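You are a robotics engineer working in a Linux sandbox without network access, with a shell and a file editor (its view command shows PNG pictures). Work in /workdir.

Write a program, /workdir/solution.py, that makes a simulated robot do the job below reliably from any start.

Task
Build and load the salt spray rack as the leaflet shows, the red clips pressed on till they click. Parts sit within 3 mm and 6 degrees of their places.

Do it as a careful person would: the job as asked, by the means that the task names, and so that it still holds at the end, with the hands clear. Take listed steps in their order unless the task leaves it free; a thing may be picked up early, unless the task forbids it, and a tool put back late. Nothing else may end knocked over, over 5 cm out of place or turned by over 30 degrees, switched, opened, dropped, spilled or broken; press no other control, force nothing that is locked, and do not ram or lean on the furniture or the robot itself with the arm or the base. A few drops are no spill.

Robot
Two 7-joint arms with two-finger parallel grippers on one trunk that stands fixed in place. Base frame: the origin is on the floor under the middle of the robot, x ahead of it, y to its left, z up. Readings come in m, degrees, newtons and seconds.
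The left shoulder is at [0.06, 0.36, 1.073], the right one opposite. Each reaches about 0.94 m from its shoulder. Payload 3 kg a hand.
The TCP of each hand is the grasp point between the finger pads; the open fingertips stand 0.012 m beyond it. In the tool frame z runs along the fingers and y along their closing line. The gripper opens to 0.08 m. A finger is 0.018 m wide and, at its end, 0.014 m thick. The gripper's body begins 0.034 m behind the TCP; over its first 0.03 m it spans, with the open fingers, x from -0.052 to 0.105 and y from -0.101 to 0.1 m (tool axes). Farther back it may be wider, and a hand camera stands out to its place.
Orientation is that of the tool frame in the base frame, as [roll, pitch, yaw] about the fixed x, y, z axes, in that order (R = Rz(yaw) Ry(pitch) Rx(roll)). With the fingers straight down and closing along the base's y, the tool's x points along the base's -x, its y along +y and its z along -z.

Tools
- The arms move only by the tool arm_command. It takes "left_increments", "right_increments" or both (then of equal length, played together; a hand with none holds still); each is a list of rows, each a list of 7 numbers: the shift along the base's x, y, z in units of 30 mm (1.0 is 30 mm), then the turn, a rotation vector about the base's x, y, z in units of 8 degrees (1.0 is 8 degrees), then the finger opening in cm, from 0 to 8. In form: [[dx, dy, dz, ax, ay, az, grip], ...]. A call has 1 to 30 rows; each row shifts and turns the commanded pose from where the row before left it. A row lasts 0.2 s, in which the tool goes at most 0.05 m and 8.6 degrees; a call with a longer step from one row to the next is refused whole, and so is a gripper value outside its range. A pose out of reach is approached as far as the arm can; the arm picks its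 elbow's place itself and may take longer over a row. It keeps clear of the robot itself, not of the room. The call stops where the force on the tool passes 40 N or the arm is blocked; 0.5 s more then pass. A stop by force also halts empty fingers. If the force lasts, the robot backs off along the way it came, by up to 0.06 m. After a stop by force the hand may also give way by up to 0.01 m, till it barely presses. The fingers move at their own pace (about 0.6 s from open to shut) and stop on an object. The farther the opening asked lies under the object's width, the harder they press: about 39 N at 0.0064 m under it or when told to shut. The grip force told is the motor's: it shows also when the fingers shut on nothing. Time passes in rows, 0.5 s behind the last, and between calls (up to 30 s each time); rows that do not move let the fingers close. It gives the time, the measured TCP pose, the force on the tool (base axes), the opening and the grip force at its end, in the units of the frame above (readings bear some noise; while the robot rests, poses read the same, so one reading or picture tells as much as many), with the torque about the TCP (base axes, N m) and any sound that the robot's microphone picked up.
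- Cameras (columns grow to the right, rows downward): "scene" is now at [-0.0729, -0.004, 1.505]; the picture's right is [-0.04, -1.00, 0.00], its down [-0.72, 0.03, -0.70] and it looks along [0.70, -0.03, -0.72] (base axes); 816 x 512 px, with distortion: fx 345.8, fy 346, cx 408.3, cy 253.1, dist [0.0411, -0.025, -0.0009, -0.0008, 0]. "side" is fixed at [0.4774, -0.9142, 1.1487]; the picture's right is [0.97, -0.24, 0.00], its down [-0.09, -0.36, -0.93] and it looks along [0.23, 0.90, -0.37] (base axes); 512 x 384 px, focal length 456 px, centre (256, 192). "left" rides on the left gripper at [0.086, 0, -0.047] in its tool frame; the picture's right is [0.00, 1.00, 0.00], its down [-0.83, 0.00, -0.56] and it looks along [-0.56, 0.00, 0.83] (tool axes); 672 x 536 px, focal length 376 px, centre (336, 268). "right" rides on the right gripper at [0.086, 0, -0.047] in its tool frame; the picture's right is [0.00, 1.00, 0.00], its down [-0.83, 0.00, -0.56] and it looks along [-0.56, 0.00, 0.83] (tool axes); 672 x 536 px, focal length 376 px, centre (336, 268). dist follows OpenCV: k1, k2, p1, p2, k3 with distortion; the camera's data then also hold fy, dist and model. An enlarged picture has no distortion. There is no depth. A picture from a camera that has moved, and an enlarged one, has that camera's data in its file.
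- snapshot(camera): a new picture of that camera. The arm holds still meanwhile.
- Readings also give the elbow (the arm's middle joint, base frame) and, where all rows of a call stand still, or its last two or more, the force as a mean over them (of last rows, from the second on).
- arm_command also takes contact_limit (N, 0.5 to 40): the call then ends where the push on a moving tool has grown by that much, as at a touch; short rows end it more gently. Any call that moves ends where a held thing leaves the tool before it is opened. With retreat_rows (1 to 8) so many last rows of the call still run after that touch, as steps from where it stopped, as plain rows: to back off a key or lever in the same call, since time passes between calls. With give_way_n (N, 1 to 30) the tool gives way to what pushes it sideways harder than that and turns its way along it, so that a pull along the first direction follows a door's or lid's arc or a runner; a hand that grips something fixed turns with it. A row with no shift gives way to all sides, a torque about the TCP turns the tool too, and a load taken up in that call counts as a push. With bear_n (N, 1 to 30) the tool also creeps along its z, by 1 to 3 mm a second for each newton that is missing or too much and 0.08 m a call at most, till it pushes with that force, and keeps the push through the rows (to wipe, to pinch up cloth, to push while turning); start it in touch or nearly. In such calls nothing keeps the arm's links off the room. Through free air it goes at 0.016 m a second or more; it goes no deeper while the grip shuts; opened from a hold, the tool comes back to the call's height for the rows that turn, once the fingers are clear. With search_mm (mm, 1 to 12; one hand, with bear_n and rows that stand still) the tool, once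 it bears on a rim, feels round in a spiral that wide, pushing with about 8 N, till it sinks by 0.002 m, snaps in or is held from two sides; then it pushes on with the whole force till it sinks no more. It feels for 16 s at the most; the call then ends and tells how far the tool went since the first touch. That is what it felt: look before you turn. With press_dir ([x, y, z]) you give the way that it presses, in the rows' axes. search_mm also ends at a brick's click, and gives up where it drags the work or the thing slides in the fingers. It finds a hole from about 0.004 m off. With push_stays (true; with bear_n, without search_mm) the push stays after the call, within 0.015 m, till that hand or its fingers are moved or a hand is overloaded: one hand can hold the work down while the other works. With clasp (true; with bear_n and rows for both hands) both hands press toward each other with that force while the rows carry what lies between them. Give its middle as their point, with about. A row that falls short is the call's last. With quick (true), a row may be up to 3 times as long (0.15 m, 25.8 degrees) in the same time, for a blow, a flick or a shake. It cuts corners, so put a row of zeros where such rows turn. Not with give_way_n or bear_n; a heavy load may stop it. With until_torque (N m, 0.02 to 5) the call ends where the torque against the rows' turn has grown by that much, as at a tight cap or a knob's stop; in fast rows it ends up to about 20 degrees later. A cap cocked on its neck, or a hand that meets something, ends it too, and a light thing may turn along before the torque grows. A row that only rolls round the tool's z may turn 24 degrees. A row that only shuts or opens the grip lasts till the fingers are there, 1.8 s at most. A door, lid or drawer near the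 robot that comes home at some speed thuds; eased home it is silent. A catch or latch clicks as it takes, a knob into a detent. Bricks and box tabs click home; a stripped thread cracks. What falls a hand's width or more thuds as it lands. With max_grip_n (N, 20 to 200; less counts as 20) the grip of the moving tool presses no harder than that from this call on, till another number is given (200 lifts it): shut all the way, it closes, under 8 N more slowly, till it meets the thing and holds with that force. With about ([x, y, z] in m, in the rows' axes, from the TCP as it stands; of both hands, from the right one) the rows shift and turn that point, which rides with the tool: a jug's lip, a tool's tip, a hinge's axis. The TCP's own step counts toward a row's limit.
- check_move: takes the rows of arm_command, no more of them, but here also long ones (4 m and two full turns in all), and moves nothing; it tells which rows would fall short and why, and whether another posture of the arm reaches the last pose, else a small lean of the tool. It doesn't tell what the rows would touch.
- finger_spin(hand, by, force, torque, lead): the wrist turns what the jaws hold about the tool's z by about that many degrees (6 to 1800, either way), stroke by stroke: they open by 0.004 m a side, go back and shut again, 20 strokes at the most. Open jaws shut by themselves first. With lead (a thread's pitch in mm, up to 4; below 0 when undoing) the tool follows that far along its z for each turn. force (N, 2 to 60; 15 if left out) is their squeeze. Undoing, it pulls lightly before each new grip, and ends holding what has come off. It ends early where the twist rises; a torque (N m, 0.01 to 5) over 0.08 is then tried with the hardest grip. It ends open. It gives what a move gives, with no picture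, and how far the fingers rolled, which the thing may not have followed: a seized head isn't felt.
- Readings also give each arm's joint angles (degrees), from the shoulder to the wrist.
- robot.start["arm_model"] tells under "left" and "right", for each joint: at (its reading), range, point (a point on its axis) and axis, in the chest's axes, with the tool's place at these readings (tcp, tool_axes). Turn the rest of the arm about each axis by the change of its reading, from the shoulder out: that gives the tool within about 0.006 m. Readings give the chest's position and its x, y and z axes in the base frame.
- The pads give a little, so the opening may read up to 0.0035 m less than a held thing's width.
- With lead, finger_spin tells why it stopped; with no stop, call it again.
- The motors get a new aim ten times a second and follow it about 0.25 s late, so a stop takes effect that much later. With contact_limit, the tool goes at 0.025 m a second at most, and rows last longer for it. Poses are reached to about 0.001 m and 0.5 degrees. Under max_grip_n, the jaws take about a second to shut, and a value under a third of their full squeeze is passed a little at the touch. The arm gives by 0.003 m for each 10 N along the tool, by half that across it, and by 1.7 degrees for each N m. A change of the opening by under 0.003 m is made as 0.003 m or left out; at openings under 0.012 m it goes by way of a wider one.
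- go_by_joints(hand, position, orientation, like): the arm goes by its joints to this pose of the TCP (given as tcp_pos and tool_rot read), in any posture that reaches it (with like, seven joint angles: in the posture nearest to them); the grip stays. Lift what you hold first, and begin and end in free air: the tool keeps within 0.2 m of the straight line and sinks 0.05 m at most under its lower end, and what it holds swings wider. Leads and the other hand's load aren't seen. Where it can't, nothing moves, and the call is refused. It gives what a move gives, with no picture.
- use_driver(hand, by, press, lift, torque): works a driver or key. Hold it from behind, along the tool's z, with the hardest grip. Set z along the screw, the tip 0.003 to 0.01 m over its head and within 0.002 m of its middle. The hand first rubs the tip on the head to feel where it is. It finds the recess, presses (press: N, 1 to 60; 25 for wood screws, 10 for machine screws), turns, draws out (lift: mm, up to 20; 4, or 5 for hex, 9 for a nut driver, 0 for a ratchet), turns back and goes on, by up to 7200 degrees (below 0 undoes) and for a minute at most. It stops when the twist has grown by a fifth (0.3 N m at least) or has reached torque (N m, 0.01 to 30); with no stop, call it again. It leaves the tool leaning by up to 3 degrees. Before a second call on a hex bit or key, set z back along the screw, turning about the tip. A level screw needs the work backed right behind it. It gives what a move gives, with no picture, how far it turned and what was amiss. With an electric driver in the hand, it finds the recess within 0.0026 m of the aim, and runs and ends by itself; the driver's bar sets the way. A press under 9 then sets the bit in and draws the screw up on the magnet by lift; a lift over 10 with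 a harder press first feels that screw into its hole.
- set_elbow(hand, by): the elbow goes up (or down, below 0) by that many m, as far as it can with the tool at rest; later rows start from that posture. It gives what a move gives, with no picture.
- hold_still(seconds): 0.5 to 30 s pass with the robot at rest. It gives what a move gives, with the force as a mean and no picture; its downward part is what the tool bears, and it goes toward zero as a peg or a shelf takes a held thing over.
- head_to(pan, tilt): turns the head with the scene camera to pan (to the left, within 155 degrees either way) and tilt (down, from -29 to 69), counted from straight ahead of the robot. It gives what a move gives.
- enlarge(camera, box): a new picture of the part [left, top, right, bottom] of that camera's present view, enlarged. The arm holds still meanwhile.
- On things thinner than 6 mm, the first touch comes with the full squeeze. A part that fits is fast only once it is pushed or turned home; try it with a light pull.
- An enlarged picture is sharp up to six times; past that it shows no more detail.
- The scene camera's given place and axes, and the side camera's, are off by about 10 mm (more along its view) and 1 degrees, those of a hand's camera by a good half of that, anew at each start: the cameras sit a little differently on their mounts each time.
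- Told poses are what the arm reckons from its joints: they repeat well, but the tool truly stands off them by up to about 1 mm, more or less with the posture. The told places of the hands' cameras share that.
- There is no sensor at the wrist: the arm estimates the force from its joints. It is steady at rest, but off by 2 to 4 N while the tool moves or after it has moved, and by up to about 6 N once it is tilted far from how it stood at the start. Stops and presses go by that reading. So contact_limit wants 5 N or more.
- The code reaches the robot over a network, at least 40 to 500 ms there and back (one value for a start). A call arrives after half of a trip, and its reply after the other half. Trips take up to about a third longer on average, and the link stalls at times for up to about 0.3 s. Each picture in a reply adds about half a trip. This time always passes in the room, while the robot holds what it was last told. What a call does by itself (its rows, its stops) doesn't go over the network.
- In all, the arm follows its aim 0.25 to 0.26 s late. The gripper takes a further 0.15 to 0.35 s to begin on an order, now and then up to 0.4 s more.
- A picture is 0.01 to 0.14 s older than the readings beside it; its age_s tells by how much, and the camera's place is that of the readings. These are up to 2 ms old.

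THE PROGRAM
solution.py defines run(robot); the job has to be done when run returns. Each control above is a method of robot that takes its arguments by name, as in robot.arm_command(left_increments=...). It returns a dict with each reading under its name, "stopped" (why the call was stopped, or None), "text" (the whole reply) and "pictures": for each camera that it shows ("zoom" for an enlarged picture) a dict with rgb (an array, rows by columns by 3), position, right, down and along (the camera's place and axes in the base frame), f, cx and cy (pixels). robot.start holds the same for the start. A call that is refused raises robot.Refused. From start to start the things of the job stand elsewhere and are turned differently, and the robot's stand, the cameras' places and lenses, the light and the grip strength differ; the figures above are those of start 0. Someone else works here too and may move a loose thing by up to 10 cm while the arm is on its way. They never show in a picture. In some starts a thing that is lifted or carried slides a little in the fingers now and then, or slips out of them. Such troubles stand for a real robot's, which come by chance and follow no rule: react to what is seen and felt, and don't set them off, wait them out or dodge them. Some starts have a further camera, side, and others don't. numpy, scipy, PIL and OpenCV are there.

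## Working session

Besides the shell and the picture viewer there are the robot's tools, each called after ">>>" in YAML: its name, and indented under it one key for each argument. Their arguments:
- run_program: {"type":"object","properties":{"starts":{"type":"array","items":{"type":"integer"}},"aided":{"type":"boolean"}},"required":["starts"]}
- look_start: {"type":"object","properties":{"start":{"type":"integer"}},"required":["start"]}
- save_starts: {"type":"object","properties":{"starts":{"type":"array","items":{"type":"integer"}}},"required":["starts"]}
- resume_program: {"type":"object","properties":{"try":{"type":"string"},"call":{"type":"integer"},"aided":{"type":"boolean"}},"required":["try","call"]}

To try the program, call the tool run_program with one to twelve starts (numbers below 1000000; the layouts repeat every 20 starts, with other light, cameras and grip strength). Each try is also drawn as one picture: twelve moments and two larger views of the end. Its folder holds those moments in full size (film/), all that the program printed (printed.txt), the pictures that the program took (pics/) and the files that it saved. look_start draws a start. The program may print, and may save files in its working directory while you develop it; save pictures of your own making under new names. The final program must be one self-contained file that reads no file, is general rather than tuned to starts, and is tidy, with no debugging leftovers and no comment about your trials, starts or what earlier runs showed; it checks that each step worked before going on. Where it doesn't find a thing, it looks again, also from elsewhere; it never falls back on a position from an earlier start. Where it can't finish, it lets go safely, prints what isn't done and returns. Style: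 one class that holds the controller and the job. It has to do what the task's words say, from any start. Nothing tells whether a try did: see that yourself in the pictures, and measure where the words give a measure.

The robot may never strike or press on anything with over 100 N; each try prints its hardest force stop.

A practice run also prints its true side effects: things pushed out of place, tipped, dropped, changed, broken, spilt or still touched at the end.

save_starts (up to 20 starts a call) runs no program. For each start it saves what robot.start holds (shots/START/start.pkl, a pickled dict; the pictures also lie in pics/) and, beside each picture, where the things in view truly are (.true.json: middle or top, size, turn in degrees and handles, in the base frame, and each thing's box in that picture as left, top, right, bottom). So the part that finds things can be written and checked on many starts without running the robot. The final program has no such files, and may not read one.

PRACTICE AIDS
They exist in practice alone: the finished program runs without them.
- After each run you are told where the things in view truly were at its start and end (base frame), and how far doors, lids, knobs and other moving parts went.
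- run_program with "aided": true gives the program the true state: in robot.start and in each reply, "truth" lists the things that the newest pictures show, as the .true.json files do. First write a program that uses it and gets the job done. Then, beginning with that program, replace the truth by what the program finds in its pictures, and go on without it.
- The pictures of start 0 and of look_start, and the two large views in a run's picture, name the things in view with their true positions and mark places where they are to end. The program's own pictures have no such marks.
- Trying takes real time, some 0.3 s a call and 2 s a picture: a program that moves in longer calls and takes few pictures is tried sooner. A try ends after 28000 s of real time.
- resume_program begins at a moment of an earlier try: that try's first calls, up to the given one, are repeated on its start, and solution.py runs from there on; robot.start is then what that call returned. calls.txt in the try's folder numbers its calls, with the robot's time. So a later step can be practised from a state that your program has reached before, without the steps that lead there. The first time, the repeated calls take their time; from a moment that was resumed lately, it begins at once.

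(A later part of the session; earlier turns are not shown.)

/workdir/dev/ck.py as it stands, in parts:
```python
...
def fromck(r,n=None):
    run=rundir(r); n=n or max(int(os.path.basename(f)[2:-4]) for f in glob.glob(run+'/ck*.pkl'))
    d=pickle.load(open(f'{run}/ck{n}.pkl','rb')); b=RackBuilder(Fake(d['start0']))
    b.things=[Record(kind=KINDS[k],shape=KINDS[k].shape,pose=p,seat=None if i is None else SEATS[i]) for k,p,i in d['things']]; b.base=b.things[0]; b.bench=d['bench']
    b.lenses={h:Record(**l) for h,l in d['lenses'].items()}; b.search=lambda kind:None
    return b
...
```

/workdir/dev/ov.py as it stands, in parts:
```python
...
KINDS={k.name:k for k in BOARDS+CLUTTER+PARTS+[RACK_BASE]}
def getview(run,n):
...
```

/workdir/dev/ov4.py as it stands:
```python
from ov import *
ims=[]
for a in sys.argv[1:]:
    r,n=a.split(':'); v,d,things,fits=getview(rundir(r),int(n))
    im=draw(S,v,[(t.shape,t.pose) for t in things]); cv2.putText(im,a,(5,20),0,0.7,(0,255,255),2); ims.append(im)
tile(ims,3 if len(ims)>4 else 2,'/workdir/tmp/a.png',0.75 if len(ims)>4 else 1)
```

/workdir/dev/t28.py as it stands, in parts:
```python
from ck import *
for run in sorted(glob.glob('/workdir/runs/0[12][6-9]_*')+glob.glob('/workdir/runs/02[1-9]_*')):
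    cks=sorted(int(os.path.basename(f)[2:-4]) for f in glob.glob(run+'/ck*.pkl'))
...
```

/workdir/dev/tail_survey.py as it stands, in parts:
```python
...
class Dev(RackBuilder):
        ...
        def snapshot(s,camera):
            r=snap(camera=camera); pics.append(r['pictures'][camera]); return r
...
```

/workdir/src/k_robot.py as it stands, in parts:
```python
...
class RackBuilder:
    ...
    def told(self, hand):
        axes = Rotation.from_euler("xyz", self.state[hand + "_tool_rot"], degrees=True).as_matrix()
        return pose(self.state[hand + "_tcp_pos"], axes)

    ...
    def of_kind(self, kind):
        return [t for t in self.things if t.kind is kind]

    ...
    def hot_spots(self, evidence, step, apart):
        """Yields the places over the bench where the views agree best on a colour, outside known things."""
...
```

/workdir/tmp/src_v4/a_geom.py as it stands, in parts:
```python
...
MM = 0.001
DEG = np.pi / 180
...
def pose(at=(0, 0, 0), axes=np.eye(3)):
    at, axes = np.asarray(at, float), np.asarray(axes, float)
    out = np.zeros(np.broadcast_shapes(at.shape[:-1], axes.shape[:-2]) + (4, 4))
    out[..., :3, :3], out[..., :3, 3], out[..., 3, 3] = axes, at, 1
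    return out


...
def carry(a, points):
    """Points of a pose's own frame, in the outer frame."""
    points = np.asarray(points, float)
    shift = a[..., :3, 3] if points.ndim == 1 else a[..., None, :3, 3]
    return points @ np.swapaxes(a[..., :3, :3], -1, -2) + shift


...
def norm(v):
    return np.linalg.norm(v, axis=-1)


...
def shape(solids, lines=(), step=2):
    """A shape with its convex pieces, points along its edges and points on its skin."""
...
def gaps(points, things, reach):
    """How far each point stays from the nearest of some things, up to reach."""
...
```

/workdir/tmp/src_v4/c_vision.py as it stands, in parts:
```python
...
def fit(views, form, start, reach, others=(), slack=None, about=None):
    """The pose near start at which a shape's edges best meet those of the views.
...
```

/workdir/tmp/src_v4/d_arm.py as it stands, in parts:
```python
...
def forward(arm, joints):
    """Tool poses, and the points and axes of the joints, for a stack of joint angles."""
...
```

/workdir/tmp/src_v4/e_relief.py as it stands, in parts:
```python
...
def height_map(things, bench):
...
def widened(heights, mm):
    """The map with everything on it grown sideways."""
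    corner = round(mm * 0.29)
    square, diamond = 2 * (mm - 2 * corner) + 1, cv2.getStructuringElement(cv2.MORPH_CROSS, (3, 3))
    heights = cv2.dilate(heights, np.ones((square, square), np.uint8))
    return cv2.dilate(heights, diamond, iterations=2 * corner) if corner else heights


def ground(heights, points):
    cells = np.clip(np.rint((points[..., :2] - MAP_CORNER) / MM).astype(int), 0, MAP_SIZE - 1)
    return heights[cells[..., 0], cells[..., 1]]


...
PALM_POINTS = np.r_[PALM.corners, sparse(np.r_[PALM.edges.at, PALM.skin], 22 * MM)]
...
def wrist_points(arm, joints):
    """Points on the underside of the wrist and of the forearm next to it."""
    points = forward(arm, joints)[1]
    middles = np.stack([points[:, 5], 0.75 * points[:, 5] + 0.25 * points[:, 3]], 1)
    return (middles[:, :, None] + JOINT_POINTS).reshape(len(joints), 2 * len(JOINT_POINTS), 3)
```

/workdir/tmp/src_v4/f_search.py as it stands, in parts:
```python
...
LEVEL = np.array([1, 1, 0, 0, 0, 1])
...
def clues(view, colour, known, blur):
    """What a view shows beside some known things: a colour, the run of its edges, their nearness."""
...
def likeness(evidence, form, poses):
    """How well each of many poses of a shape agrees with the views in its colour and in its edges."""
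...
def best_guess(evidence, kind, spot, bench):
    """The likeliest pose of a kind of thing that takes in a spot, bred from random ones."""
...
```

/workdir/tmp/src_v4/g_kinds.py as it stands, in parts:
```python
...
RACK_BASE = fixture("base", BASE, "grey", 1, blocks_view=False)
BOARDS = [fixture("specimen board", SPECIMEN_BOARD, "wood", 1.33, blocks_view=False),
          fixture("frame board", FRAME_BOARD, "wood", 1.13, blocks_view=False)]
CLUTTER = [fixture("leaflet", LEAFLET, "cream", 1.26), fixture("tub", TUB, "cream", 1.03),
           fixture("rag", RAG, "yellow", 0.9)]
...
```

View /workdir/tmp/a.png

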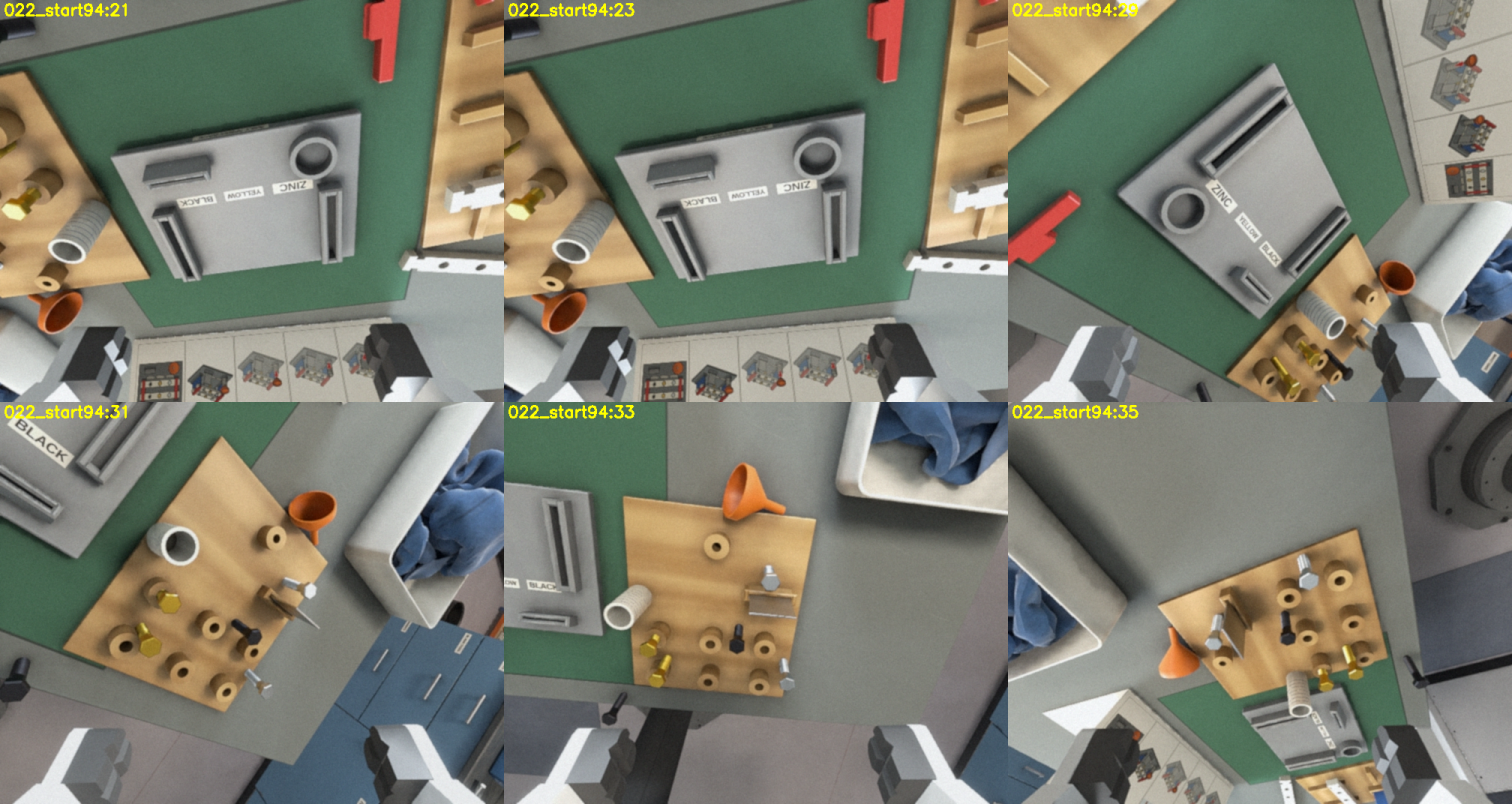

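```bash
cd /workdir/dev; cat > t30.py <<'EOF'
"""t30.py name colours part: best true/false scores"""
from ck import *
name=sys.argv[1]; part=int(sys.argv[3])
runs=sorted(glob.glob('/workdir/runs/0[12][6-9]_*')+glob.glob('/workdir/runs/02[1-9]_*'))[part::2]
for run in runs:
    r=os.path.basename(run); first=min(int(os.path.basename(f)[2:-4]) for f in glob.glob(run+'/ck*.pkl')); b=fromck(r,first)
    ns=sorted(int(os.path.basename(f)[1:-4]) for f in glob.glob(run+'/v*.pkl')); ns=[n for n in ns if n<=first][:16]
    views=[getview(run,n) for n in ns]
    for v,d,_,_ in views: v.lens=b.lenses[d['hand']]; v.camera=v.told@v.lens.pose
    views=[v[0] for v in views]; kind=KINDS[name]; order=[k.name for k in [RACK_BASE]+BOARDS+CLUTTER]
    ref=b.of_kind(kind)[0].pose[:3,3] if name!='tub' else carry(b.base.pose,(0.275,-0.495,0))
    b.things=[t for t in b.things if t.kind.name in order[:order.index(name)]]; s=r
    for colour in sys.argv[2].split(','):
        evidence=[clues(v,colour,[t for t in b.things if t.kind.blocks_view],4) for v in views]; good=[]; bad=[(0,0,0)]
        for i,spot in enumerate(islice(b.hot_spots(evidence,0.012,0.1),9)):
            where=best_guess(evidence,kind,spot,b.bench); where=fit(views,kind.shape,where,8*MM,slack=LEVEL*0.03+1e-4)[0]
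            ov=(gaps(carry(where,kind.shape.skin),b.things,0.01)<5*MM).mean(); c,e=likeness(evidence,kind.shape,where[None])
            if ov<0.4: (good if norm((where[:3,3]-ref)[:2])<(0.06 if name=='rag' else 0.025) else bad).append((c[0],e[0],i))
        g=max(good,key=lambda x:x[0]+x[1]) if good else (0,0,9); f=max(bad,key=lambda x:x[0]+x[1])
        s+=' | %s %.2f+%.2f n%d @%d vs %.2f+%.2f'%(colour,g[0],g[1],len(good),min([x[2] for x in good]+[9]),f[0],f[1])
    print(s,flush=True)
EOF
export OMP_NUM_THREADS=1; (timeout 560 python t30.py tub cream,blue,white 0 > /tmp/o0 &  timeout 560 python t30.py tub cream,blue,white 1 > /tmp/o1; wait); cat /tmp/o0 /tmp/o1
```

```text
016_start24 | cream 0.49+0.64 n4 @0 vs 0.45+0.35 | blue 0.31+0.59 n3 @1 vs 0.52+0.33 | white 0.32+0.62 n3 @2 vs 0.75+0.13
016_start30 | cream 0.58+0.74 n4 @2 vs 0.33+0.25 | blue 0.16+0.71 n2 @1 vs 0.42+0.54 | white 0.15+0.71 n1 @4 vs 0.05+0.48
017_start20 | cream 0.46+0.62 n3 @0 vs 0.46+0.16 | blue 0.27+0.57 n2 @0 vs 0.59+0.47 | white 0.31+0.60 n2 @2 vs 0.73+0.24
017_start31 | cream 0.45+0.62 n4 @0 vs 0.59+0.27 | blue 0.27+0.61 n1 @0 vs 0.62+0.48 | white 0.17+0.61 n3 @3 vs 0.41+0.22
018_start41 | cream 0.45+0.62 n3 @1 vs 0.52+0.39 | blue 0.23+0.61 n3 @1 vs 0.63+0.37 | white 0.00+0.00 n0 @9 vs 0.65+0.39
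018_start54 | cream 0.46+0.68 n4 @0 vs 0.30+0.35 | blue 0.33+0.59 n2 @2 vs 0.47+0.46 | white 0.15+0.68 n2 @3 vs 0.21+0.36
018_start58 | cream 0.54+0.59 n4 @0 vs 0.35+0.19 | blue 0.20+0.57 n2 @0 vs 0.63+0.46 | white 0.12+0.56 n2 @2 vs 0.27+0.19
019_start73 | cream 0.37+0.54 n2 @0 vs 0.27+0.42 | blue 0.19+0.62 n1 @0 vs 0.54+0.40 | white 0.29+0.62 n1 @5 vs 0.53+0.35
019_start76 | cream 0.44+0.65 n5 @0 vs 0.26+0.44 | blue 0.00+0.00 n0 @9 vs 0.57+0.46 | white 0.05+0.66 n2 @6 vs 0.01+0.43
021_start65 | cream 0.40+0.75 n3 @0 vs 0.28+0.25 | blue 0.15+0.76 n1 @6 vs 0.44+0.44 | white 0.23+0.76 n2 @4 vs 0.57+0.19
021_start77 | cream 0.47+0.67 n4 @0 vs 0.22+0.44 | blue 0.24+0.68 n1 @2 vs 0.52+0.37 | white 0.08+0.67 n2 @2 vs 0.18+0.24
022_start85 | cream 0.59+0.66 n4 @0 vs 0.35+0.40 | blue 0.18+0.67 n2 @0 vs 0.63+0.38 | white 0.28+0.67 n3 @4 vs 0.66+0.21
022_start88 | cream 0.55+0.63 n4 @2 vs 0.24+0.31 | blue 0.31+0.57 n4 @0 vs 0.59+0.42 | white 0.22+0.61 n2 @2 vs 0.27+0.21
022_start94 | cream 0.20+0.63 n3 @0 vs 0.00+0.93 | blue 0.31+0.64 n3 @0 vs 0.57+0.27 | white 0.15+0.64 n1 @6 vs 0.00+0.96
016_start27 | cream 0.46+0.69 n4 @1 vs 0.59+0.23 | blue 0.23+0.69 n1 @0 vs 0.54+0.45 | white 0.26+0.67 n1 @5 vs 0.47+0.47
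016_start35 | cream 0.48+0.63 n3 @1 vs 0.34+0.42 | blue 0.21+0.64 n3 @1 vs 0.58+0.47 | white 0.05+0.65 n2 @3 vs 0.20+0.21
017_start22 | cream 0.45+0.65 n4 @0 vs 0.28+0.27 | blue 0.19+0.66 n2 @0 vs 0.63+0.46 | white 0.03+0.66 n2 @3 vs 0.15+0.30
017_start32 | cream 0.53+0.76 n4 @0 vs 0.30+0.36 | blue 0.22+0.73 n2 @0 vs 0.56+0.43 | white 0.09+0.77 n3 @4 vs 0.25+0.21
018_start43 | cream 0.32+0.64 n2 @0 vs 0.29+0.46 | blue 0.29+0.57 n4 @0 vs 0.59+0.41 | white 0.10+0.62 n2 @3 vs 0.22+0.23
018_start56 | cream 0.25+0.60 n2 @0 vs 0.31+0.36 | blue 0.00+0.00 n0 @9 vs 0.54+0.36 | white 0.18+0.60 n2 @3 vs 0.66+0.17
019_start61 | cream 0.35+0.56 n4 @0 vs 0.15+0.33 | blue 0.45+0.47 n4 @1 vs 0.56+0.30 | white 0.13+0.56 n2 @2 vs 0.23+0.47
019_start74 | cream 0.53+0.74 n4 @0 vs 0.53+0.23 | blue 0.28+0.74 n4 @0 vs 0.54+0.36 | white 0.28+0.73 n3 @3 vs 0.64+0.25
019_start78 | cream 0.51+0.74 n3 @0 vs 0.20+0.52 | blue 0.02+0.71 n1 @4 vs 0.47+0.36 | white 0.17+0.73 n2 @2 vs 0.43+0.41
021_start66 | cream 0.30+0.61 n2 @0 vs 0.25+0.33 | blue 0.22+0.62 n2 @1 vs 0.61+0.46 | white 0.00+0.00 n0 @9 vs 0.64+0.34
021_start79 | cream 0.53+0.71 n3 @0 vs 0.38+0.34 | blue 0.16+0.75 n1 @0 vs 0.40+0.63 | white 0.15+0.75 n2 @3 vs 0.03+0.54
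022_start86 | cream 0.43+0.69 n4 @0 vs 0.46+0.42 | blue 0.23+0.72 n2 @0 vs 0.58+0.41 | white 0.21+0.72 n2 @2 vs 0.33+0.25
022_start89 | cream 0.54+0.80 n4 @0 vs 0.61+0.22 | blue 0.12+0.80 n2 @1 vs 0.60+0.44 | white 0.17+0.81 n3 @3 vs 0.25+0.25
```

```bash
cd /workdir/dev; export OMP_NUM_THREADS=1; for k in "leaflet cream" "rag yellow"; do set -- $k; (timeout 280 python t30.py $1 $2 0 > /tmp/o0 &  timeout 280 python t30.py $1 $2 1 > /tmp/o1; wait); echo $1; cat /tmp/o0 /tmp/o1 | sed 's/^[0-9]*_start//; s/| [a-z]* //' | paste - - - ; done
```

```text
leaflet
24 0.75+0.58 n4 @0 vs 0.36+0.57	30 0.70+0.57 n3 @0 vs 0.78+0.40	20 0.80+0.67 n6 @0 vs 0.31+0.62
31 0.73+0.57 n3 @0 vs 0.71+0.43	41 0.76+0.64 n3 @0 vs 0.73+0.44	54 0.66+0.54 n4 @0 vs 0.37+0.68
58 0.75+0.56 n5 @0 vs 0.37+0.69	73 0.79+0.56 n5 @0 vs 0.68+0.43	76 0.69+0.65 n4 @0 vs 0.39+0.72
65 0.67+0.63 n5 @0 vs 0.29+0.63	77 0.67+0.65 n3 @0 vs 0.77+0.39	85 0.77+0.56 n5 @0 vs 0.49+0.71
88 0.73+0.63 n3 @0 vs 0.74+0.57	94 0.64+0.63 n5 @0 vs 0.58+0.40	27 0.73+0.58 n5 @0 vs 0.59+0.49
35 0.74+0.62 n4 @0 vs 0.38+0.74	22 0.70+0.65 n4 @0 vs 0.41+0.68	32 0.71+0.63 n5 @0 vs 0.43+0.72
43 0.68+0.62 n4 @0 vs 0.16+0.75	56 0.60+0.67 n4 @0 vs 0.68+0.33	61 0.64+0.67 n4 @0 vs 0.64+0.40
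74 0.82+0.64 n4 @0 vs 0.73+0.56	78 0.73+0.60 n4 @0 vs 0.40+0.78	66 0.67+0.60 n3 @0 vs 0.71+0.45
79 0.76+0.66 n4 @0 vs 0.70+0.43	86 0.68+0.54 n4 @0 vs 0.76+0.36	89 0.78+0.65 n5 @0 vs 0.42+0.78
rag
24 0.49+0.43 n5 @0 vs 0.00+0.39	30 0.50+0.51 n6 @0 vs 0.09+0.28	20 0.44+0.45 n5 @0 vs 0.00+0.37
31 0.49+0.43 n5 @0 vs 0.00+0.40	41 0.53+0.52 n4 @0 vs 0.00+0.00	54 0.42+0.44 n4 @0 vs 0.01+0.40
58 0.54+0.46 n5 @0 vs 0.00+0.37	73 0.47+0.45 n4 @0 vs 0.00+0.30	76 0.55+0.51 n6 @0 vs 0.00+0.00
65 0.42+0.46 n5 @0 vs 0.06+0.22	77 0.55+0.44 n6 @0 vs 0.10+0.31	85 0.44+0.56 n3 @0 vs 0.00+0.33
88 0.51+0.45 n5 @0 vs 0.05+0.27	94 0.50+0.44 n5 @0 vs 0.00+0.47	27 0.43+0.52 n5 @0 vs 0.11+0.26
35 0.52+0.49 n5 @0 vs 0.08+0.24	22 0.57+0.46 n4 @0 vs 0.00+0.27	32 0.54+0.53 n5 @0 vs 0.08+0.25
43 0.48+0.40 n5 @0 vs 0.00+0.00	56 0.41+0.51 n5 @0 vs 0.00+0.00	61 0.50+0.44 n4 @0 vs 0.00+0.00
74 0.45+0.44 n5 @0 vs 0.00+0.00	78 0.48+0.45 n6 @0 vs 0.12+0.38	66 0.36+0.52 n6 @0 vs 0.00+0.32
79 0.47+0.52 n5 @0 vs 0.17+0.24	86 0.50+0.47 n4 @0 vs 0.00+0.37	89 0.42+0.48 n6 @0 vs 0.05+0.20
```

```bash
cd /workdir/dev; export OMP_NUM_THREADS=1; for k in "specimen board" "frame board"; do (timeout 280 python t30.py "$k" wood 0 > /tmp/o0 &  timeout 280 python t30.py "$k" wood 1 > /tmp/o1; wait); echo $k; cat /tmp/o0 /tmp/o1 | sed 's/^[0-9]*_start//; s/| [a-z]* //' | paste - - - ; done
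```

```text
specimen board
24 0.81+0.65 n5 @0 vs 0.54+0.47	30 0.81+0.78 n5 @2 vs 0.68+0.36	20 0.78+0.80 n5 @0 vs 0.51+0.43
31 0.75+0.71 n5 @0 vs 0.62+0.34	41 0.77+0.69 n5 @2 vs 0.75+0.43	54 0.78+0.70 n6 @0 vs 0.55+0.44
58 0.78+0.81 n4 @0 vs 0.73+0.43	73 0.79+0.70 n6 @1 vs 0.63+0.38	76 0.80+0.71 n4 @1 vs 0.71+0.46
65 0.85+0.66 n5 @0 vs 0.69+0.39	77 0.75+0.69 n6 @0 vs 0.61+0.41	85 0.87+0.69 n5 @1 vs 0.73+0.40
88 0.82+0.55 n5 @0 vs 0.77+0.31	94 0.80+0.61 n5 @0 vs 0.63+0.46	27 0.78+0.75 n5 @1 vs 0.72+0.39
35 0.79+0.77 n5 @2 vs 0.65+0.35	22 0.79+0.75 n5 @1 vs 0.64+0.45	32 0.79+0.73 n5 @2 vs 0.71+0.44
43 0.77+0.69 n5 @0 vs 0.63+0.34	56 0.83+0.69 n5 @0 vs 0.65+0.39	61 0.78+0.64 n6 @0 vs 0.71+0.37
74 0.80+0.64 n5 @1 vs 0.64+0.43	78 0.76+0.83 n5 @1 vs 0.76+0.45	66 0.69+0.72 n5 @1 vs 0.62+0.37
79 0.77+0.80 n4 @1 vs 0.75+0.43	86 0.78+0.73 n5 @1 vs 0.71+0.37	89 0.79+0.78 n5 @1 vs 0.75+0.44
frame board
24 0.59+0.62 n3 @2 vs 0.20+0.35	30 0.68+0.62 n4 @0 vs 0.00+0.00	20 0.55+0.56 n4 @1 vs 0.00+0.00
31 0.65+0.65 n4 @1 vs 0.00+0.00	41 0.74+0.79 n4 @0 vs 0.00+0.00	54 0.60+0.76 n3 @3 vs 0.00+0.00
58 0.72+0.79 n5 @1 vs 0.00+0.00	73 0.64+0.76 n3 @0 vs 0.00+0.00	76 0.69+0.75 n5 @0 vs 0.00+0.00
65 0.65+0.69 n3 @1 vs 0.29+0.28	77 0.61+0.53 n3 @1 vs 0.00+0.00	85 0.70+0.70 n4 @0 vs 0.00+0.00
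88 0.73+0.78 n4 @1 vs 0.00+0.00	94 0.67+0.73 n4 @2 vs 0.00+0.00	27 0.72+0.74 n4 @0 vs 0.00+0.00
35 0.60+0.64 n4 @0 vs 0.00+0.00	22 0.62+0.60 n4 @0 vs 0.00+0.00	32 0.70+0.73 n4 @0 vs 0.00+0.00
43 0.62+0.74 n4 @1 vs 0.00+0.00	56 0.63+0.77 n4 @1 vs 0.00+0.00	61 0.69+0.76 n3 @1 vs 0.00+0.00
74 0.71+0.73 n4 @0 vs 0.00+0.00	78 0.74+0.81 n4 @0 vs 0.00+0.00	66 0.61+0.73 n4 @0 vs 0.00+0.00
79 0.71+0.77 n5 @0 vs 0.00+0.00	86 0.71+0.72 n4 @0 vs 0.00+0.00	89 0.72+0.78 n4 @0 vs 0.00+0.00
```

```bash
cd /workdir/dev; sed -n '/CHECKPOINT 312/,/CHECKPOINT 353/p' ../runs/022_start86/log.txt | cut -c1-190 | sed 's/ gf [0-9.]* j \[[^]]*\]//' | grep -v "look" | sed -n '8,50p'; grep -h "sits panel" ../runs/01[6-9]*/log.txt ../runs/02*/log.txt | awk '{print}' | sed 's/ *sits panel share//; s/moved//' | awk 'NR%2==1' | head -40 | paste - -; OMP_NUM_THREADS=1 python ov.py 022_start86 320 326 340 393
```

```text
   held panel share 0.91 moved [ 0.2 -0.1  0.7] [ 0.1 -0.4 -1.6]
PUT  seat cost 1.5 lean 1 give 0 lift 0.0 open 58 at [ 0.741 -0.055  0.814]
  #319 910s arm_c r n=17  pos [0.7516, -0.0546, 0.8405] F [1.1, -1.6, -0.4] op 0.05 |   
   held panel share 0.88 moved [-0.  0. -0.] [-0.  -0.1 -0.4]
   base base share 0.77 moved [ 1.1 -0.5 -0.1] [0.  0.  0.1]
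  #321 912s arm_c r n=6  pos [0.7497, -0.0547, 0.8328] F [-0.6, 0.6, -1.3] op 0.05 |   
  #322 915s arm_c r n=10 {'contact_limit': 10} pos [0.7424, -0.0548, 0.8159] F [1.8, -0.2, 3.0] op 0.05 |   
   inserted short 2.0 miss [ 0.2 -0.  -2.2] [-0.1 -0.  -0. ]
  #323 917s arm_c r n=2  pos [0.7425, -0.0549, 0.8159] F [1.1, -0.6, 0.5] op 0.05 |   
  #324 918s arm_c r n=1  pos [0.7425, -0.0549, 0.8159] F [0.4, -0.5, 0.0] op 0.0581 |   
  #325 920s arm_c r n=5  pos [0.7558, -0.0555, 0.85] F [1.8, -1.2, -2.4] op 0.0581 |   
   base base share 0.79 moved [-0.2 -0.3 -0.2] [ 0.1 -0.   0. ]
   sits panel share 0.87 moved [1.8 0.3 2.1] [-0.1  1.4 -0. ]
CHECKPOINT 326
TAKE right panel cost 0.0 lean 2 give 0 lift 0.0 open 58 at [ 0.744 -0.056  0.816]
  #327 923s arm_c r n=7  pos [0.7447, -0.055, 0.8512] F [1.3, -1.2, 0.3] op 0.0581 |   
   confirm panel share 0.90 moved [-0.2 -0.1  0.1] [-0.3  0.5 -0.2]
  #329 927s arm_c r n=9 {'contact_limit': 7} pos [0.7447, -0.055, 0.8164] F [0.8, -0.5, 0.8] op 0.0581 |   
  #330 928s arm_c r n=1 {'max_grip_n': 20} pos [0.7446, -0.055, 0.8162] F [0.8, -0.7, 0.7] op 0.05 |   
  #331 931s arm_c r n=10  pos [0.7445, -0.0549, 0.8662] F [0.7, -0.8, -0.7] op 0.05 |   
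   held panel share 0.82 moved [ 1.6  0.  -0.4] [-0.  -3.7 -0. ]
PUT  seat cost 1.5 lean 5 give 0 lift 0.0 open 58 at [ 0.742 -0.056  0.814]
  #333 935s arm_c r n=8  pos [0.7522, -0.056, 0.8404] F [2.1, 1.6, 0.8] op 0.05 |   
   held panel share 0.89 moved [ 0.1 -0.   0.1] [-0.   0.2  0.1]
   base base share 0.79 moved [-0.  -0.1  0.1] [0.  0.  0.1]
  #335 937s arm_c r n=5  pos [0.7496, -0.0557, 0.8331] F [1.3, 0.2, -1.2] op 0.05 |   
  #336 940s arm_c r n=10 {'contact_limit': 10} pos [0.743, -0.0552, 0.817] F [2.5, 0.3, 4.3] op 0.05 |   
   inserted short 2.8 miss [-0.8 -0.1 -2.7] [0.3 0.  0.4]
  #337 942s arm_c r n=2  pos [0.7431, -0.0552, 0.817] F [2.4, 0.1, 1.5] op 0.05 |   
  #338 943s arm_c r n=1  pos [0.7431, -0.0552, 0.817] F [1.8, -0.6, 0.7] op 0.0581 |   
  #339 945s arm_c r n=4  pos [0.7559, -0.0555, 0.85] F [-0.2, -0.1, -1.5] op 0.0581 |   
   base base share 0.81 moved [-0.3  0.  -0. ] [ 0.1 -0.  -0. ]
   sits panel share 0.88 moved [1.6 0.3 2.7] [-0.5  0.5 -0.3]
CHECKPOINT 340
TAKE right panel cost 0.0 lean 1 give 0 lift 0.0 open 58 at [ 0.744 -0.056  0.816]
  #341 948s arm_c r n=7  pos [0.7437, -0.0556, 0.8519] F [1.2, -0.5, 0.5] op 0.0581 |   
   confirm panel share 0.90 moved [ 0.2 -0.  -0.2] [-0.   0.7 -0. ]
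  #343 952s arm_c r n=9 {'contact_limit': 7} pos [0.7442, -0.0548, 0.8164] F [-0.2, -0.3, -0.7] op 0.0581 |   
  #344 953s arm_c r n=1 {'max_grip_n': 20} pos [0.7442, -0.0549, 0.8163] F [-0.1, -0.4, -0.8] op 0.05 |   
  #345 956s arm_c r n=10  pos [0.7442, -0.0551, 0.8661] F [0.0, -1.3, 0.6] op 0.05 |   
   held panel share 0.81 moved [ 1.1  0.  -0.6] [-0.  -2.9 -0. ]
PUT  seat cost 1.5 lean 4 give 0 lift 0.0 open 58 at [ 0.742 -0.056  0.814]
  #347 960s arm_c r n=8  pos [0.7525, -0.0556, 0.8405] F [1.3, -1.0, -0.1] op 0.05 |   
 0.82  [ 1.7 -0.3 -0.6] [0.5 3.  0.5]	 0.84  [ 1.1 -0.3  0.5] [-0.5  1.5  0.2]
 0.85  [ 0.7  0.2 -0.3] [-0.2  1.2  0.1]	 0.86  [ 0.8  0.6 -0.3] [-0.5  1.4  0.7]
 0.88  [ 0.  -0.2 -0.2] [-0.5  1.6 -0.2]	 0.89  [ 0.8 -0.3 -0.3] [0.  1.4 0.2]
 0.87  [ 1.5  0.3 -0.5] [-0.8  2.7 -1.1]	 0.84  [ 1.5 -0.2  0.3] [-0.1  2.3 -0.2]
 0.85  [ 1.1 -0.2  1. ] [0.8 1.  1.3]	 0.82  [1.1 0.3 1.4] [-0.4  0.6 -0.2]
 0.86  [1.5 0.1 0.5] [-0.2  1.6 -0.3]	 0.84  [1.6 0.1 0.6] [-0.3  2.1 -0.2]
 0.84  [1.2 0.1 0.6] [ 0.1  2.4 -0.3]	 0.88  [ 1.  -0.2  0.5] [-0.2  1.9  0.3]
 0.88  [ 1.5 -0.2  1. ] [ 0.4  2.3 -0.1]	 0.83  [1.8 0.1 0.6] [ 0.1  1.7 -0.3]
 0.88  [1.6 0.3 2.7] [-0.5  0.5 -0.3]	 0.84  [1.7 0.4 2.2] [-0.5  1.2 -0. ]
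 0.85  [1.5 0.5 2.4] [-0.8  1.1 -0.5]	 0.25  [-1.1  2.3  0.3] [-0.7 -1.8  3.6]
 0.83  [1.5 0.1 0.5] [-0.2  1.6 -0.1]	 0.86  [ 1.3  0.1 -0.5] [-0.2  2.4 -0.1]
 0.74  [ 0.6  0.2 -0.6] [ 0.7  1.9 -0.2]	
```

View /workdir/tmp/a.png

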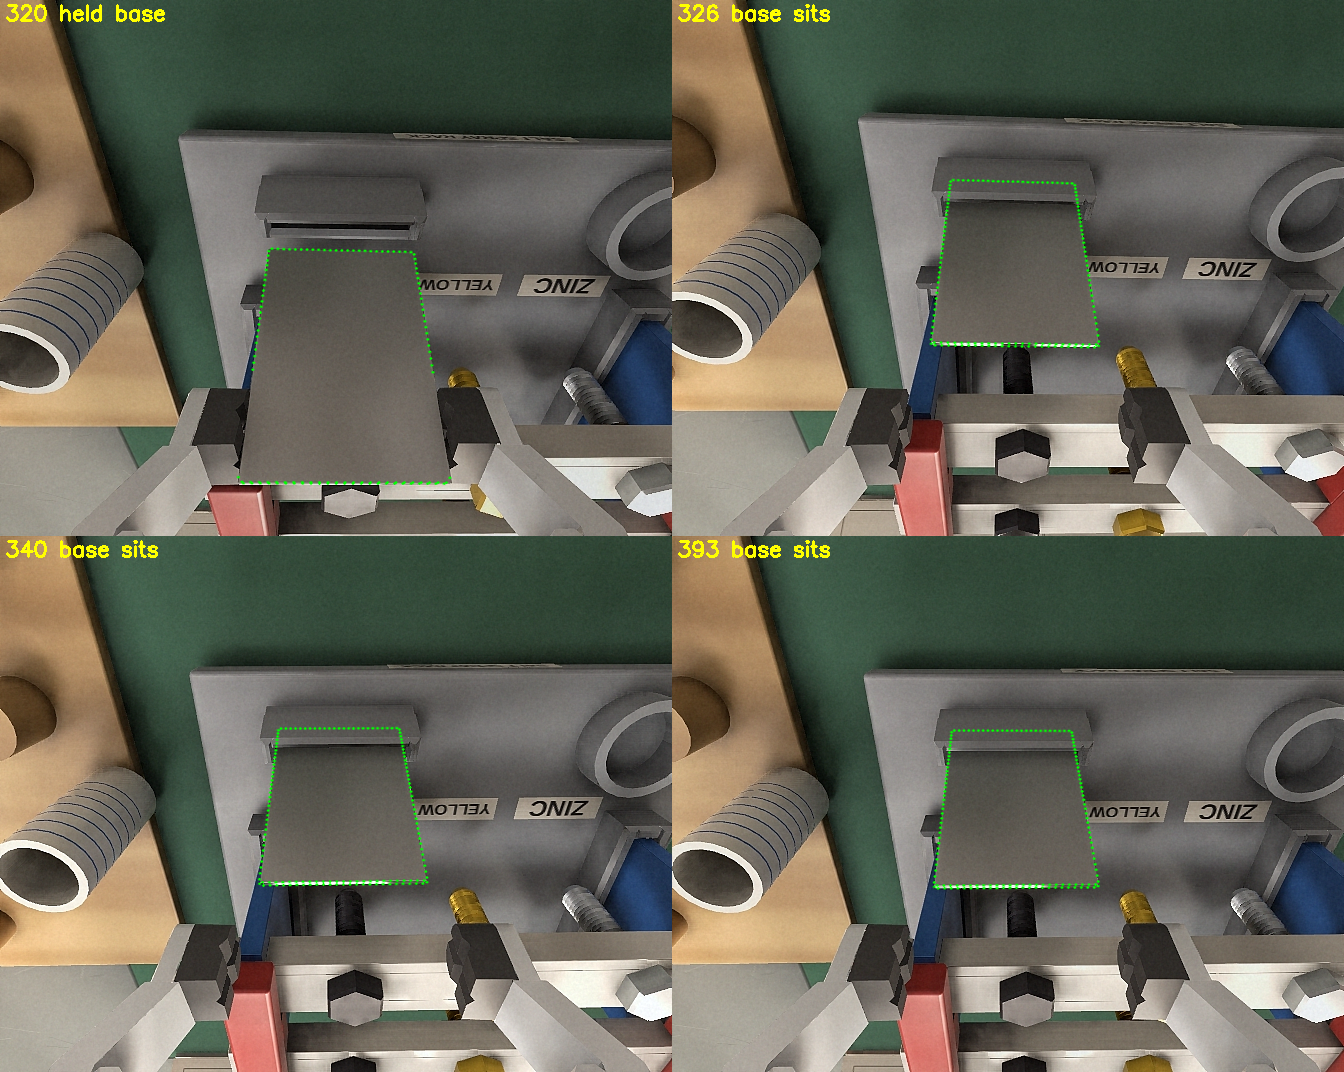

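```bash
cd /workdir/dev; sed -n '/CHECKPOINT 105/,/SETBACK #113/p' ../runs/022_start89/log.txt | cut -c1-330 | sed 's/ gf [0-9.]*//' | grep -v "look" ; sed -n '/SETBACK #113/,+8p' ../runs/022_start89/log.txt | cut -c1-200 | grep -v "look"; OMP_NUM_THREADS=1 python ov.py 022_start86 168 172 174 207;  cp ../tmp/a.png ../tmp/b.png; OMP_NUM_THREADS=1 python ov4.py 022_start89:107 022_start89:111 022_start89:115 022_start89:120
```

```text
CHECKPOINT 105
TAKE left clip cost 21.5 lean 40 give 0 lift 0.0 open 19 at [ 0.617 -0.058  0.755]
  #106 304s arm_c l n=30  pos [0.6549, -0.0451, 0.8328] F [-0.2, 0.7, -3.0] op 0.0185 j [50, 53, -13, 76, -20, 61, -24] |   
  #107 307s arm_c l n=12  pos [0.6166, -0.0574, 0.7846] F [-2.2, -1.9, 0.4] op 0.0185 j [52, 61, -10, 69, -29, 72, -50] |   
   confirm clip share 0.93 moved [0.2 0.5 0.9] [0.3 0.4 0.2]
  #109 310s arm_c l n=8 {'contact_limit': 7} pos [0.6163, -0.0581, 0.7555] F [0.4, -0.2, -0.4] op 0.0185 j [52, 64, -9, 66, -28, 71, -50] |   
  #110 312s arm_c l n=1 {'max_grip_n': 200} pos [0.6163, -0.0582, 0.7556] F [0.4, -0.3, -0.4] op 0.0106 j [52, 64, -9, 66, -28, 71, -50] |   
  #111 314s arm_c l n=10  pos [0.6163, -0.058, 0.8059] F [-2.1, -0.4, -2.3] op 0.0106 j [52, 58, -9, 70, -29, 73, -51] |   
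   held clip share 0.91 moved [ 0.1 -0.   0.6] [ 1.  -0.5 -0.2]
PUT  park cost 18.8 lean 51 give 0 lift 0.0 open 19 at [0.661 0.078 0.811]
  #113 324s arm_c l n=24  pos [0.6607, 0.0786, 0.84] F [-0.6, -0.7, -0.9] op 0.0109 j [3, 67, 22, 54, 15, 97, -134] | stopped in row 23 (left hand): the force on the tool passed its limit at 40 N (the readings are from after the  
SETBACK #113 the hand was stopped on its way
SETBACK #113 the hand was stopped on its way
  #114 326s arm_c l n=5  pos [0.6609, 0.0782, 0.8701] F [0.5, -3.4, -2.1] op 0.0 gf 26.5 j [2, 64, 23, 56, 16, 99, -133] |   
CHECKPOINT 114
  #115 332s arm_c l n=24  pos [0.663, 0.0005, 0.928] F [-1.9, -2.1, -1.6] op 0.0799 gf 0.1 j [17, 35, 20, 94, -35, 52, -173] |   
  #117 337s arm_c l n=16  pos [0.729, 0.1006, 0.9316] F [-0.9, -1.2, -0.2] op 0.0799 gf 0.0 j [11, 40, 14, 82, -9, 61, -137] |   
  #119 342s arm_c l n=21  pos [0.6083, 0.1272, 0.9315] F [1.0, -1.0, 0.1] op 0.0799 gf 0.0 j [26, 17, -3, 118, 2, 43, -21] |   
```

View /workdir/tmp/b.png

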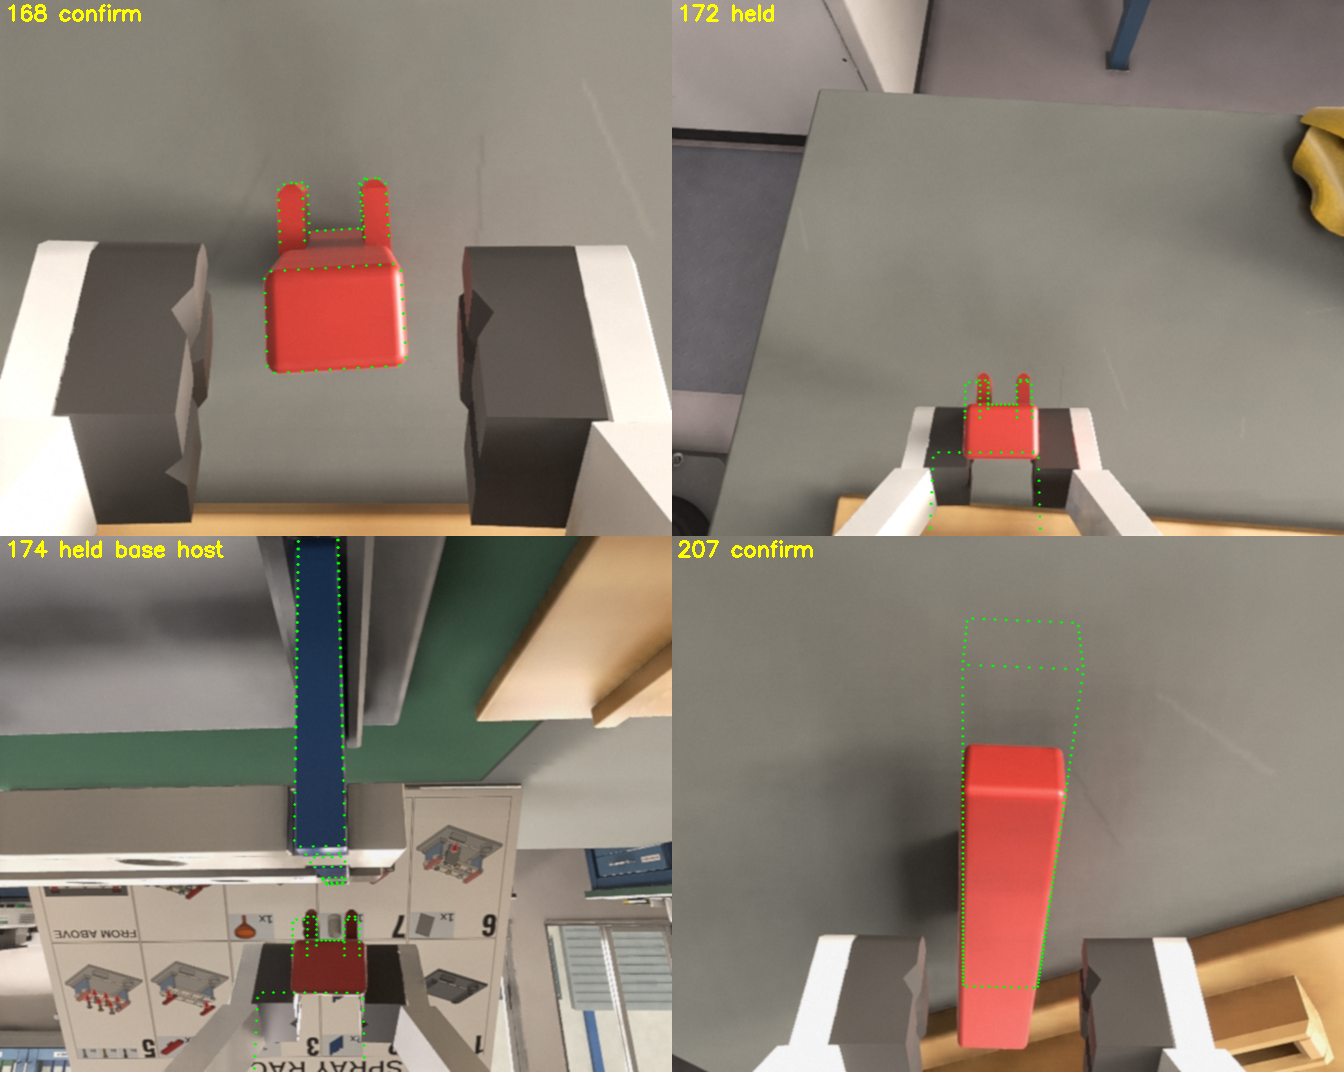

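View /workdir/tmp/a.png

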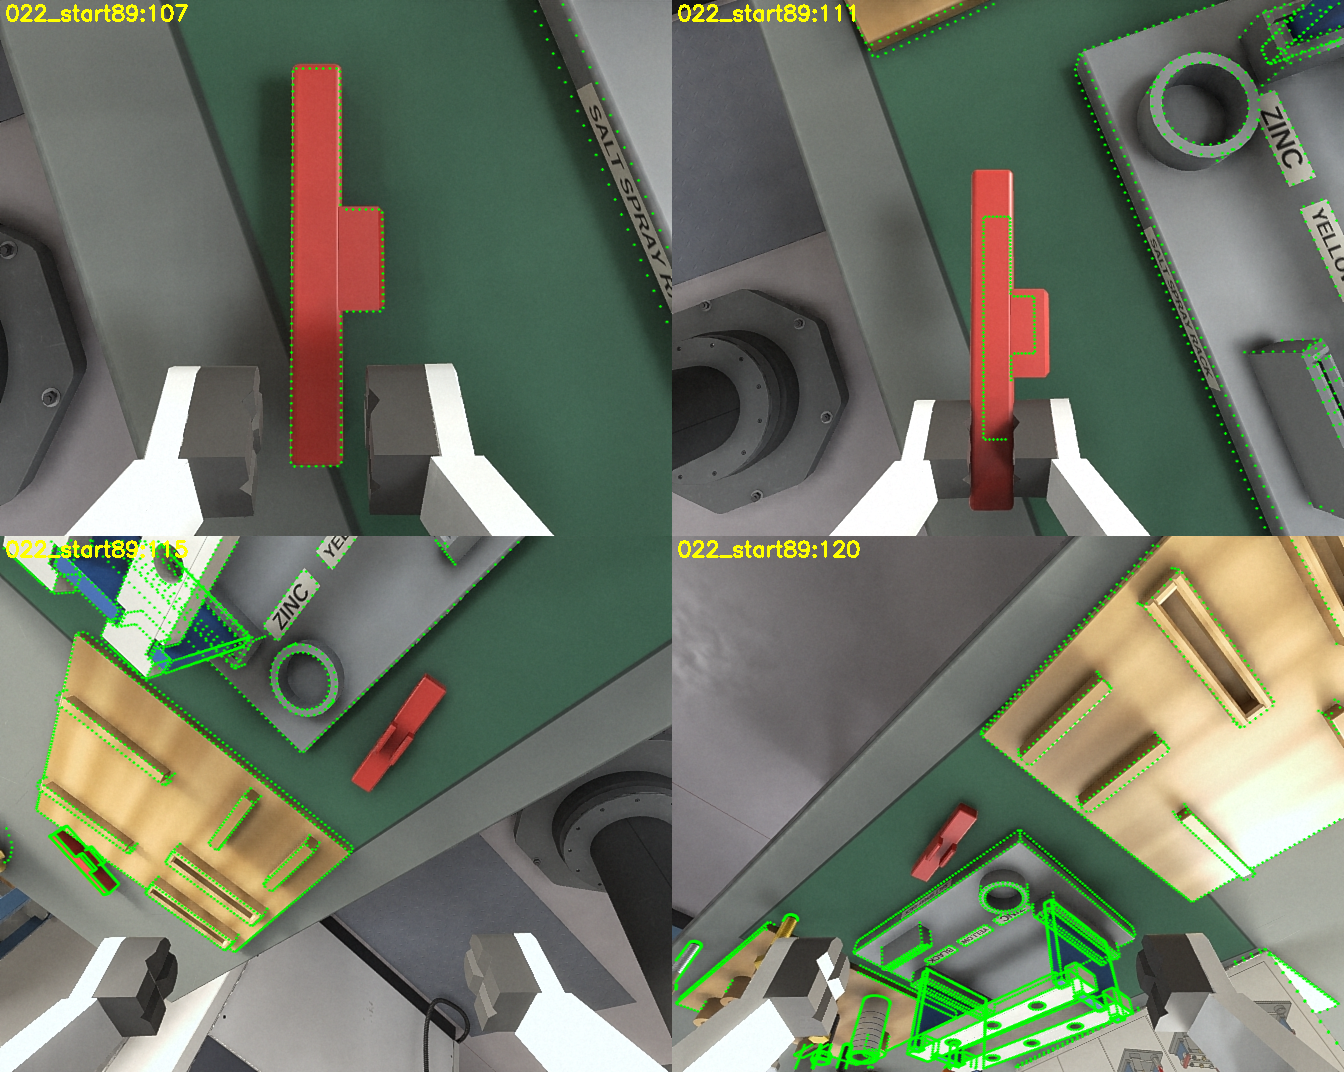

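```bash
cd /workdir/dev; cat ../src/d_arm.py | sed -n 5,64p; cat > t31.py <<'EOF'
from ck import *
b=fromck('022_start89',105); arm=b.arms['left']
j=np.array([[3, 67, 22, 54, 15, 97, -134]])*DEG
out=forward(arm,j); tool=out[0][0]; print(np.round(tool,3)); print(np.round(out[1][0],3))
H=height_map([t for t in b.things if t.kind.name!='clip'],b.bench)
for n,p in (('palm',carry(tool,PALM_POINTS)),('wrist',wrist_points(arm,j)[0])):
    for w in (0,7,22):
        h=p[:,2]-ground(widened(H,w) if w else H,p); i=h.argmin(); print(n,w,np.round(h[i]*1000),np.round(p[i],3))
EOF
OMP_NUM_THREADS=1 python t31.py; grep -n "^113\|^ *113" ../runs/022_start89/calls.txt | cut -c1-600
```

```text
# ---------------------------------------------------------------------------------------------

def make_arm(model, chest):
    axes = unit(np.array(model["axis"]) @ chest[:3, :3].T)
    tool = chest @ pose(model["tcp"], Rotation.from_matrix(np.array(model["tool_axes"]).T).as_matrix())
    low, high = np.array(model["range"]).T * DEG
    return Record(axes=axes, points=carry(chest, model["point"]), tool=tool, low=low, high=high,
                  at=np.array(model["at"]) * DEG, twist_sign=-np.sign(axes[6] @ tool[:3, 2]))


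def forward(arm, joints):
    """Tool poses, and the points and axes of the joints, for a stack of joint angles."""
    spin, shift = np.tile(np.eye(3), (len(joints), 1, 1)), np.zeros((len(joints), 3))
    points, axes = [], []
    for axis, point, angle in zip(arm.axes, arm.points, (joints - arm.at).T[:, :, None, None]):
        points.append(spin @ point + shift)
        axes.append(spin @ axis)
        k = np.cross(np.eye(3), axis)
        spin = spin @ (np.eye(3) + np.sin(angle) * k + (1 - np.cos(angle)) * (k @ k))
        shift = points[-1] - spin @ point
    return pose(shift, spin) @ arm.tool, np.stack(points, 1), np.stack(axes, 1)


def solve_arm(arm, tools):
    """Joint angles with the elbow up for a stack of tool poses, and how strained each posture is
    (infinite where the pose is out of reach)."""
    easy = np.array([0, 25, 0, 100, 0, 55, 0]) * DEG
    care = np.array([0, 0, 0.5, 0, 0.15, 0, 0])
    middle = (arm.low[6] + arm.high[6]) / 2
    joints = np.tile(easy, (len(tools), 1))
    joints[:, 6] = arm.twist_sign * lean_and_twist(tools)[1]
    low = np.r_[arm.low[:3], 27 * DEG, arm.low[4:6], -99]
    high = np.r_[arm.high[:6], 99]
    for i in range(16):
        now, points, axes = forward(arm, joints)
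        error = between(now, tools) * [1, 1, 1, 0.3, 0.3, 0.3]
        slope = np.concatenate([np.cross(axes, now[:, None, :3, 3] - points), 0.3 * axes], 2)
        drift = care * (easy - joints) * (i < 11)
        square = np.swapaxes(slope, 1, 2) @ slope + np.eye(6) * (0.002 if i < 5 else 0.0001)
        rest = error - np.einsum("nj,njk->nk", drift, slope)
        step = drift + (slope @ np.linalg.solve(square, rest[..., None]))[..., 0]
        joints = np.clip(joints + step / np.maximum(1, np.abs(step).max(1) / 0.5)[:, None], low, high)
    joints[:, 6] = (joints[:, 6] - middle + np.pi) % (2 * np.pi) + middle - np.pi
    room = np.minimum(joints - arm.low, arm.high - joints) / DEG
    elbow, wrist = joints[:, 3] / DEG, joints[:, 5] / DEG
    strain = (np.maximum(0, 30 - room.min(1)) / 15) ** 2 + (np.maximum(0, 60 - elbow) / 15) ** 2 \
        + (np.maximum(0, wrist - 110) / 20) ** 2 + (joints[:, 2] / DEG / 40) ** 2 + (joints[:, 4] / DEG / 70) ** 2
    return joints, np.where((norm(error) < MM) & (room.min(1) > 6) & (elbow > 33) & (wrist < 150), strain, np.inf)


def lean_and_twist(tools):
    """A tool's orientation as a turn about the vertical, followed by a lean from straight down."""
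    fingers = tools[..., :3, 2]
    lean = unit(np.cross(-Z, fingers)) * np.arccos(np.clip(-fingers[..., 2:], -1, 1))
    level = Rotation.from_rotvec(-lean).as_matrix() @ tools[..., :3, :3]
    return lean, np.arctan2(-level[..., 1, 0], -level[..., 0, 0])


def tool_pose(at, lean, twist):
    return pose(at, Rotation.from_rotvec(lean).as_matrix()) @ turn(Z, twist / DEG) @ DOWN
[[ 0.549  0.5   -0.67   0.664]
 [ 0.328 -0.866 -0.378  0.082]
 [-0.769 -0.012 -0.639  0.836]
 [ 0.     0.     0.     1.   ]]
[[0.06  0.36  1.073]
 [0.06  0.36  1.073]
 [0.35  0.345 1.196]
 [0.379 0.312 1.126]
 [0.737 0.195 1.016]
 [0.737 0.195 1.016]
 [0.731 0.12  0.9  ]]
palm 0 32.0 [0.763 0.122 0.779]
palm 7 32.0 [0.763 0.122 0.779]
palm 22 21.0 [0.76  0.019 0.85 ]
wrist 0 214.0 [0.762 0.195 0.961]
wrist 7 204.0 [0.757 0.181 0.961]
wrist 22 201.0 [0.717 0.181 0.961]
113:113 324.5 s arm_command
```

```bash
cd /workdir; cp solution.py tmp/sol_022.py; cat > solution.py <<'EOF'
def run(robot):
    print(robot.start.get("text", "")[:900])
    robot.snapshot(camera="left")
    robot.enlarge(camera="scene", box=[280, 130, 480, 256])
    try:
        robot.snapshot(camera="side")
    except Exception as e:
        print(e)
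EOF
```

```text
(no output)
```

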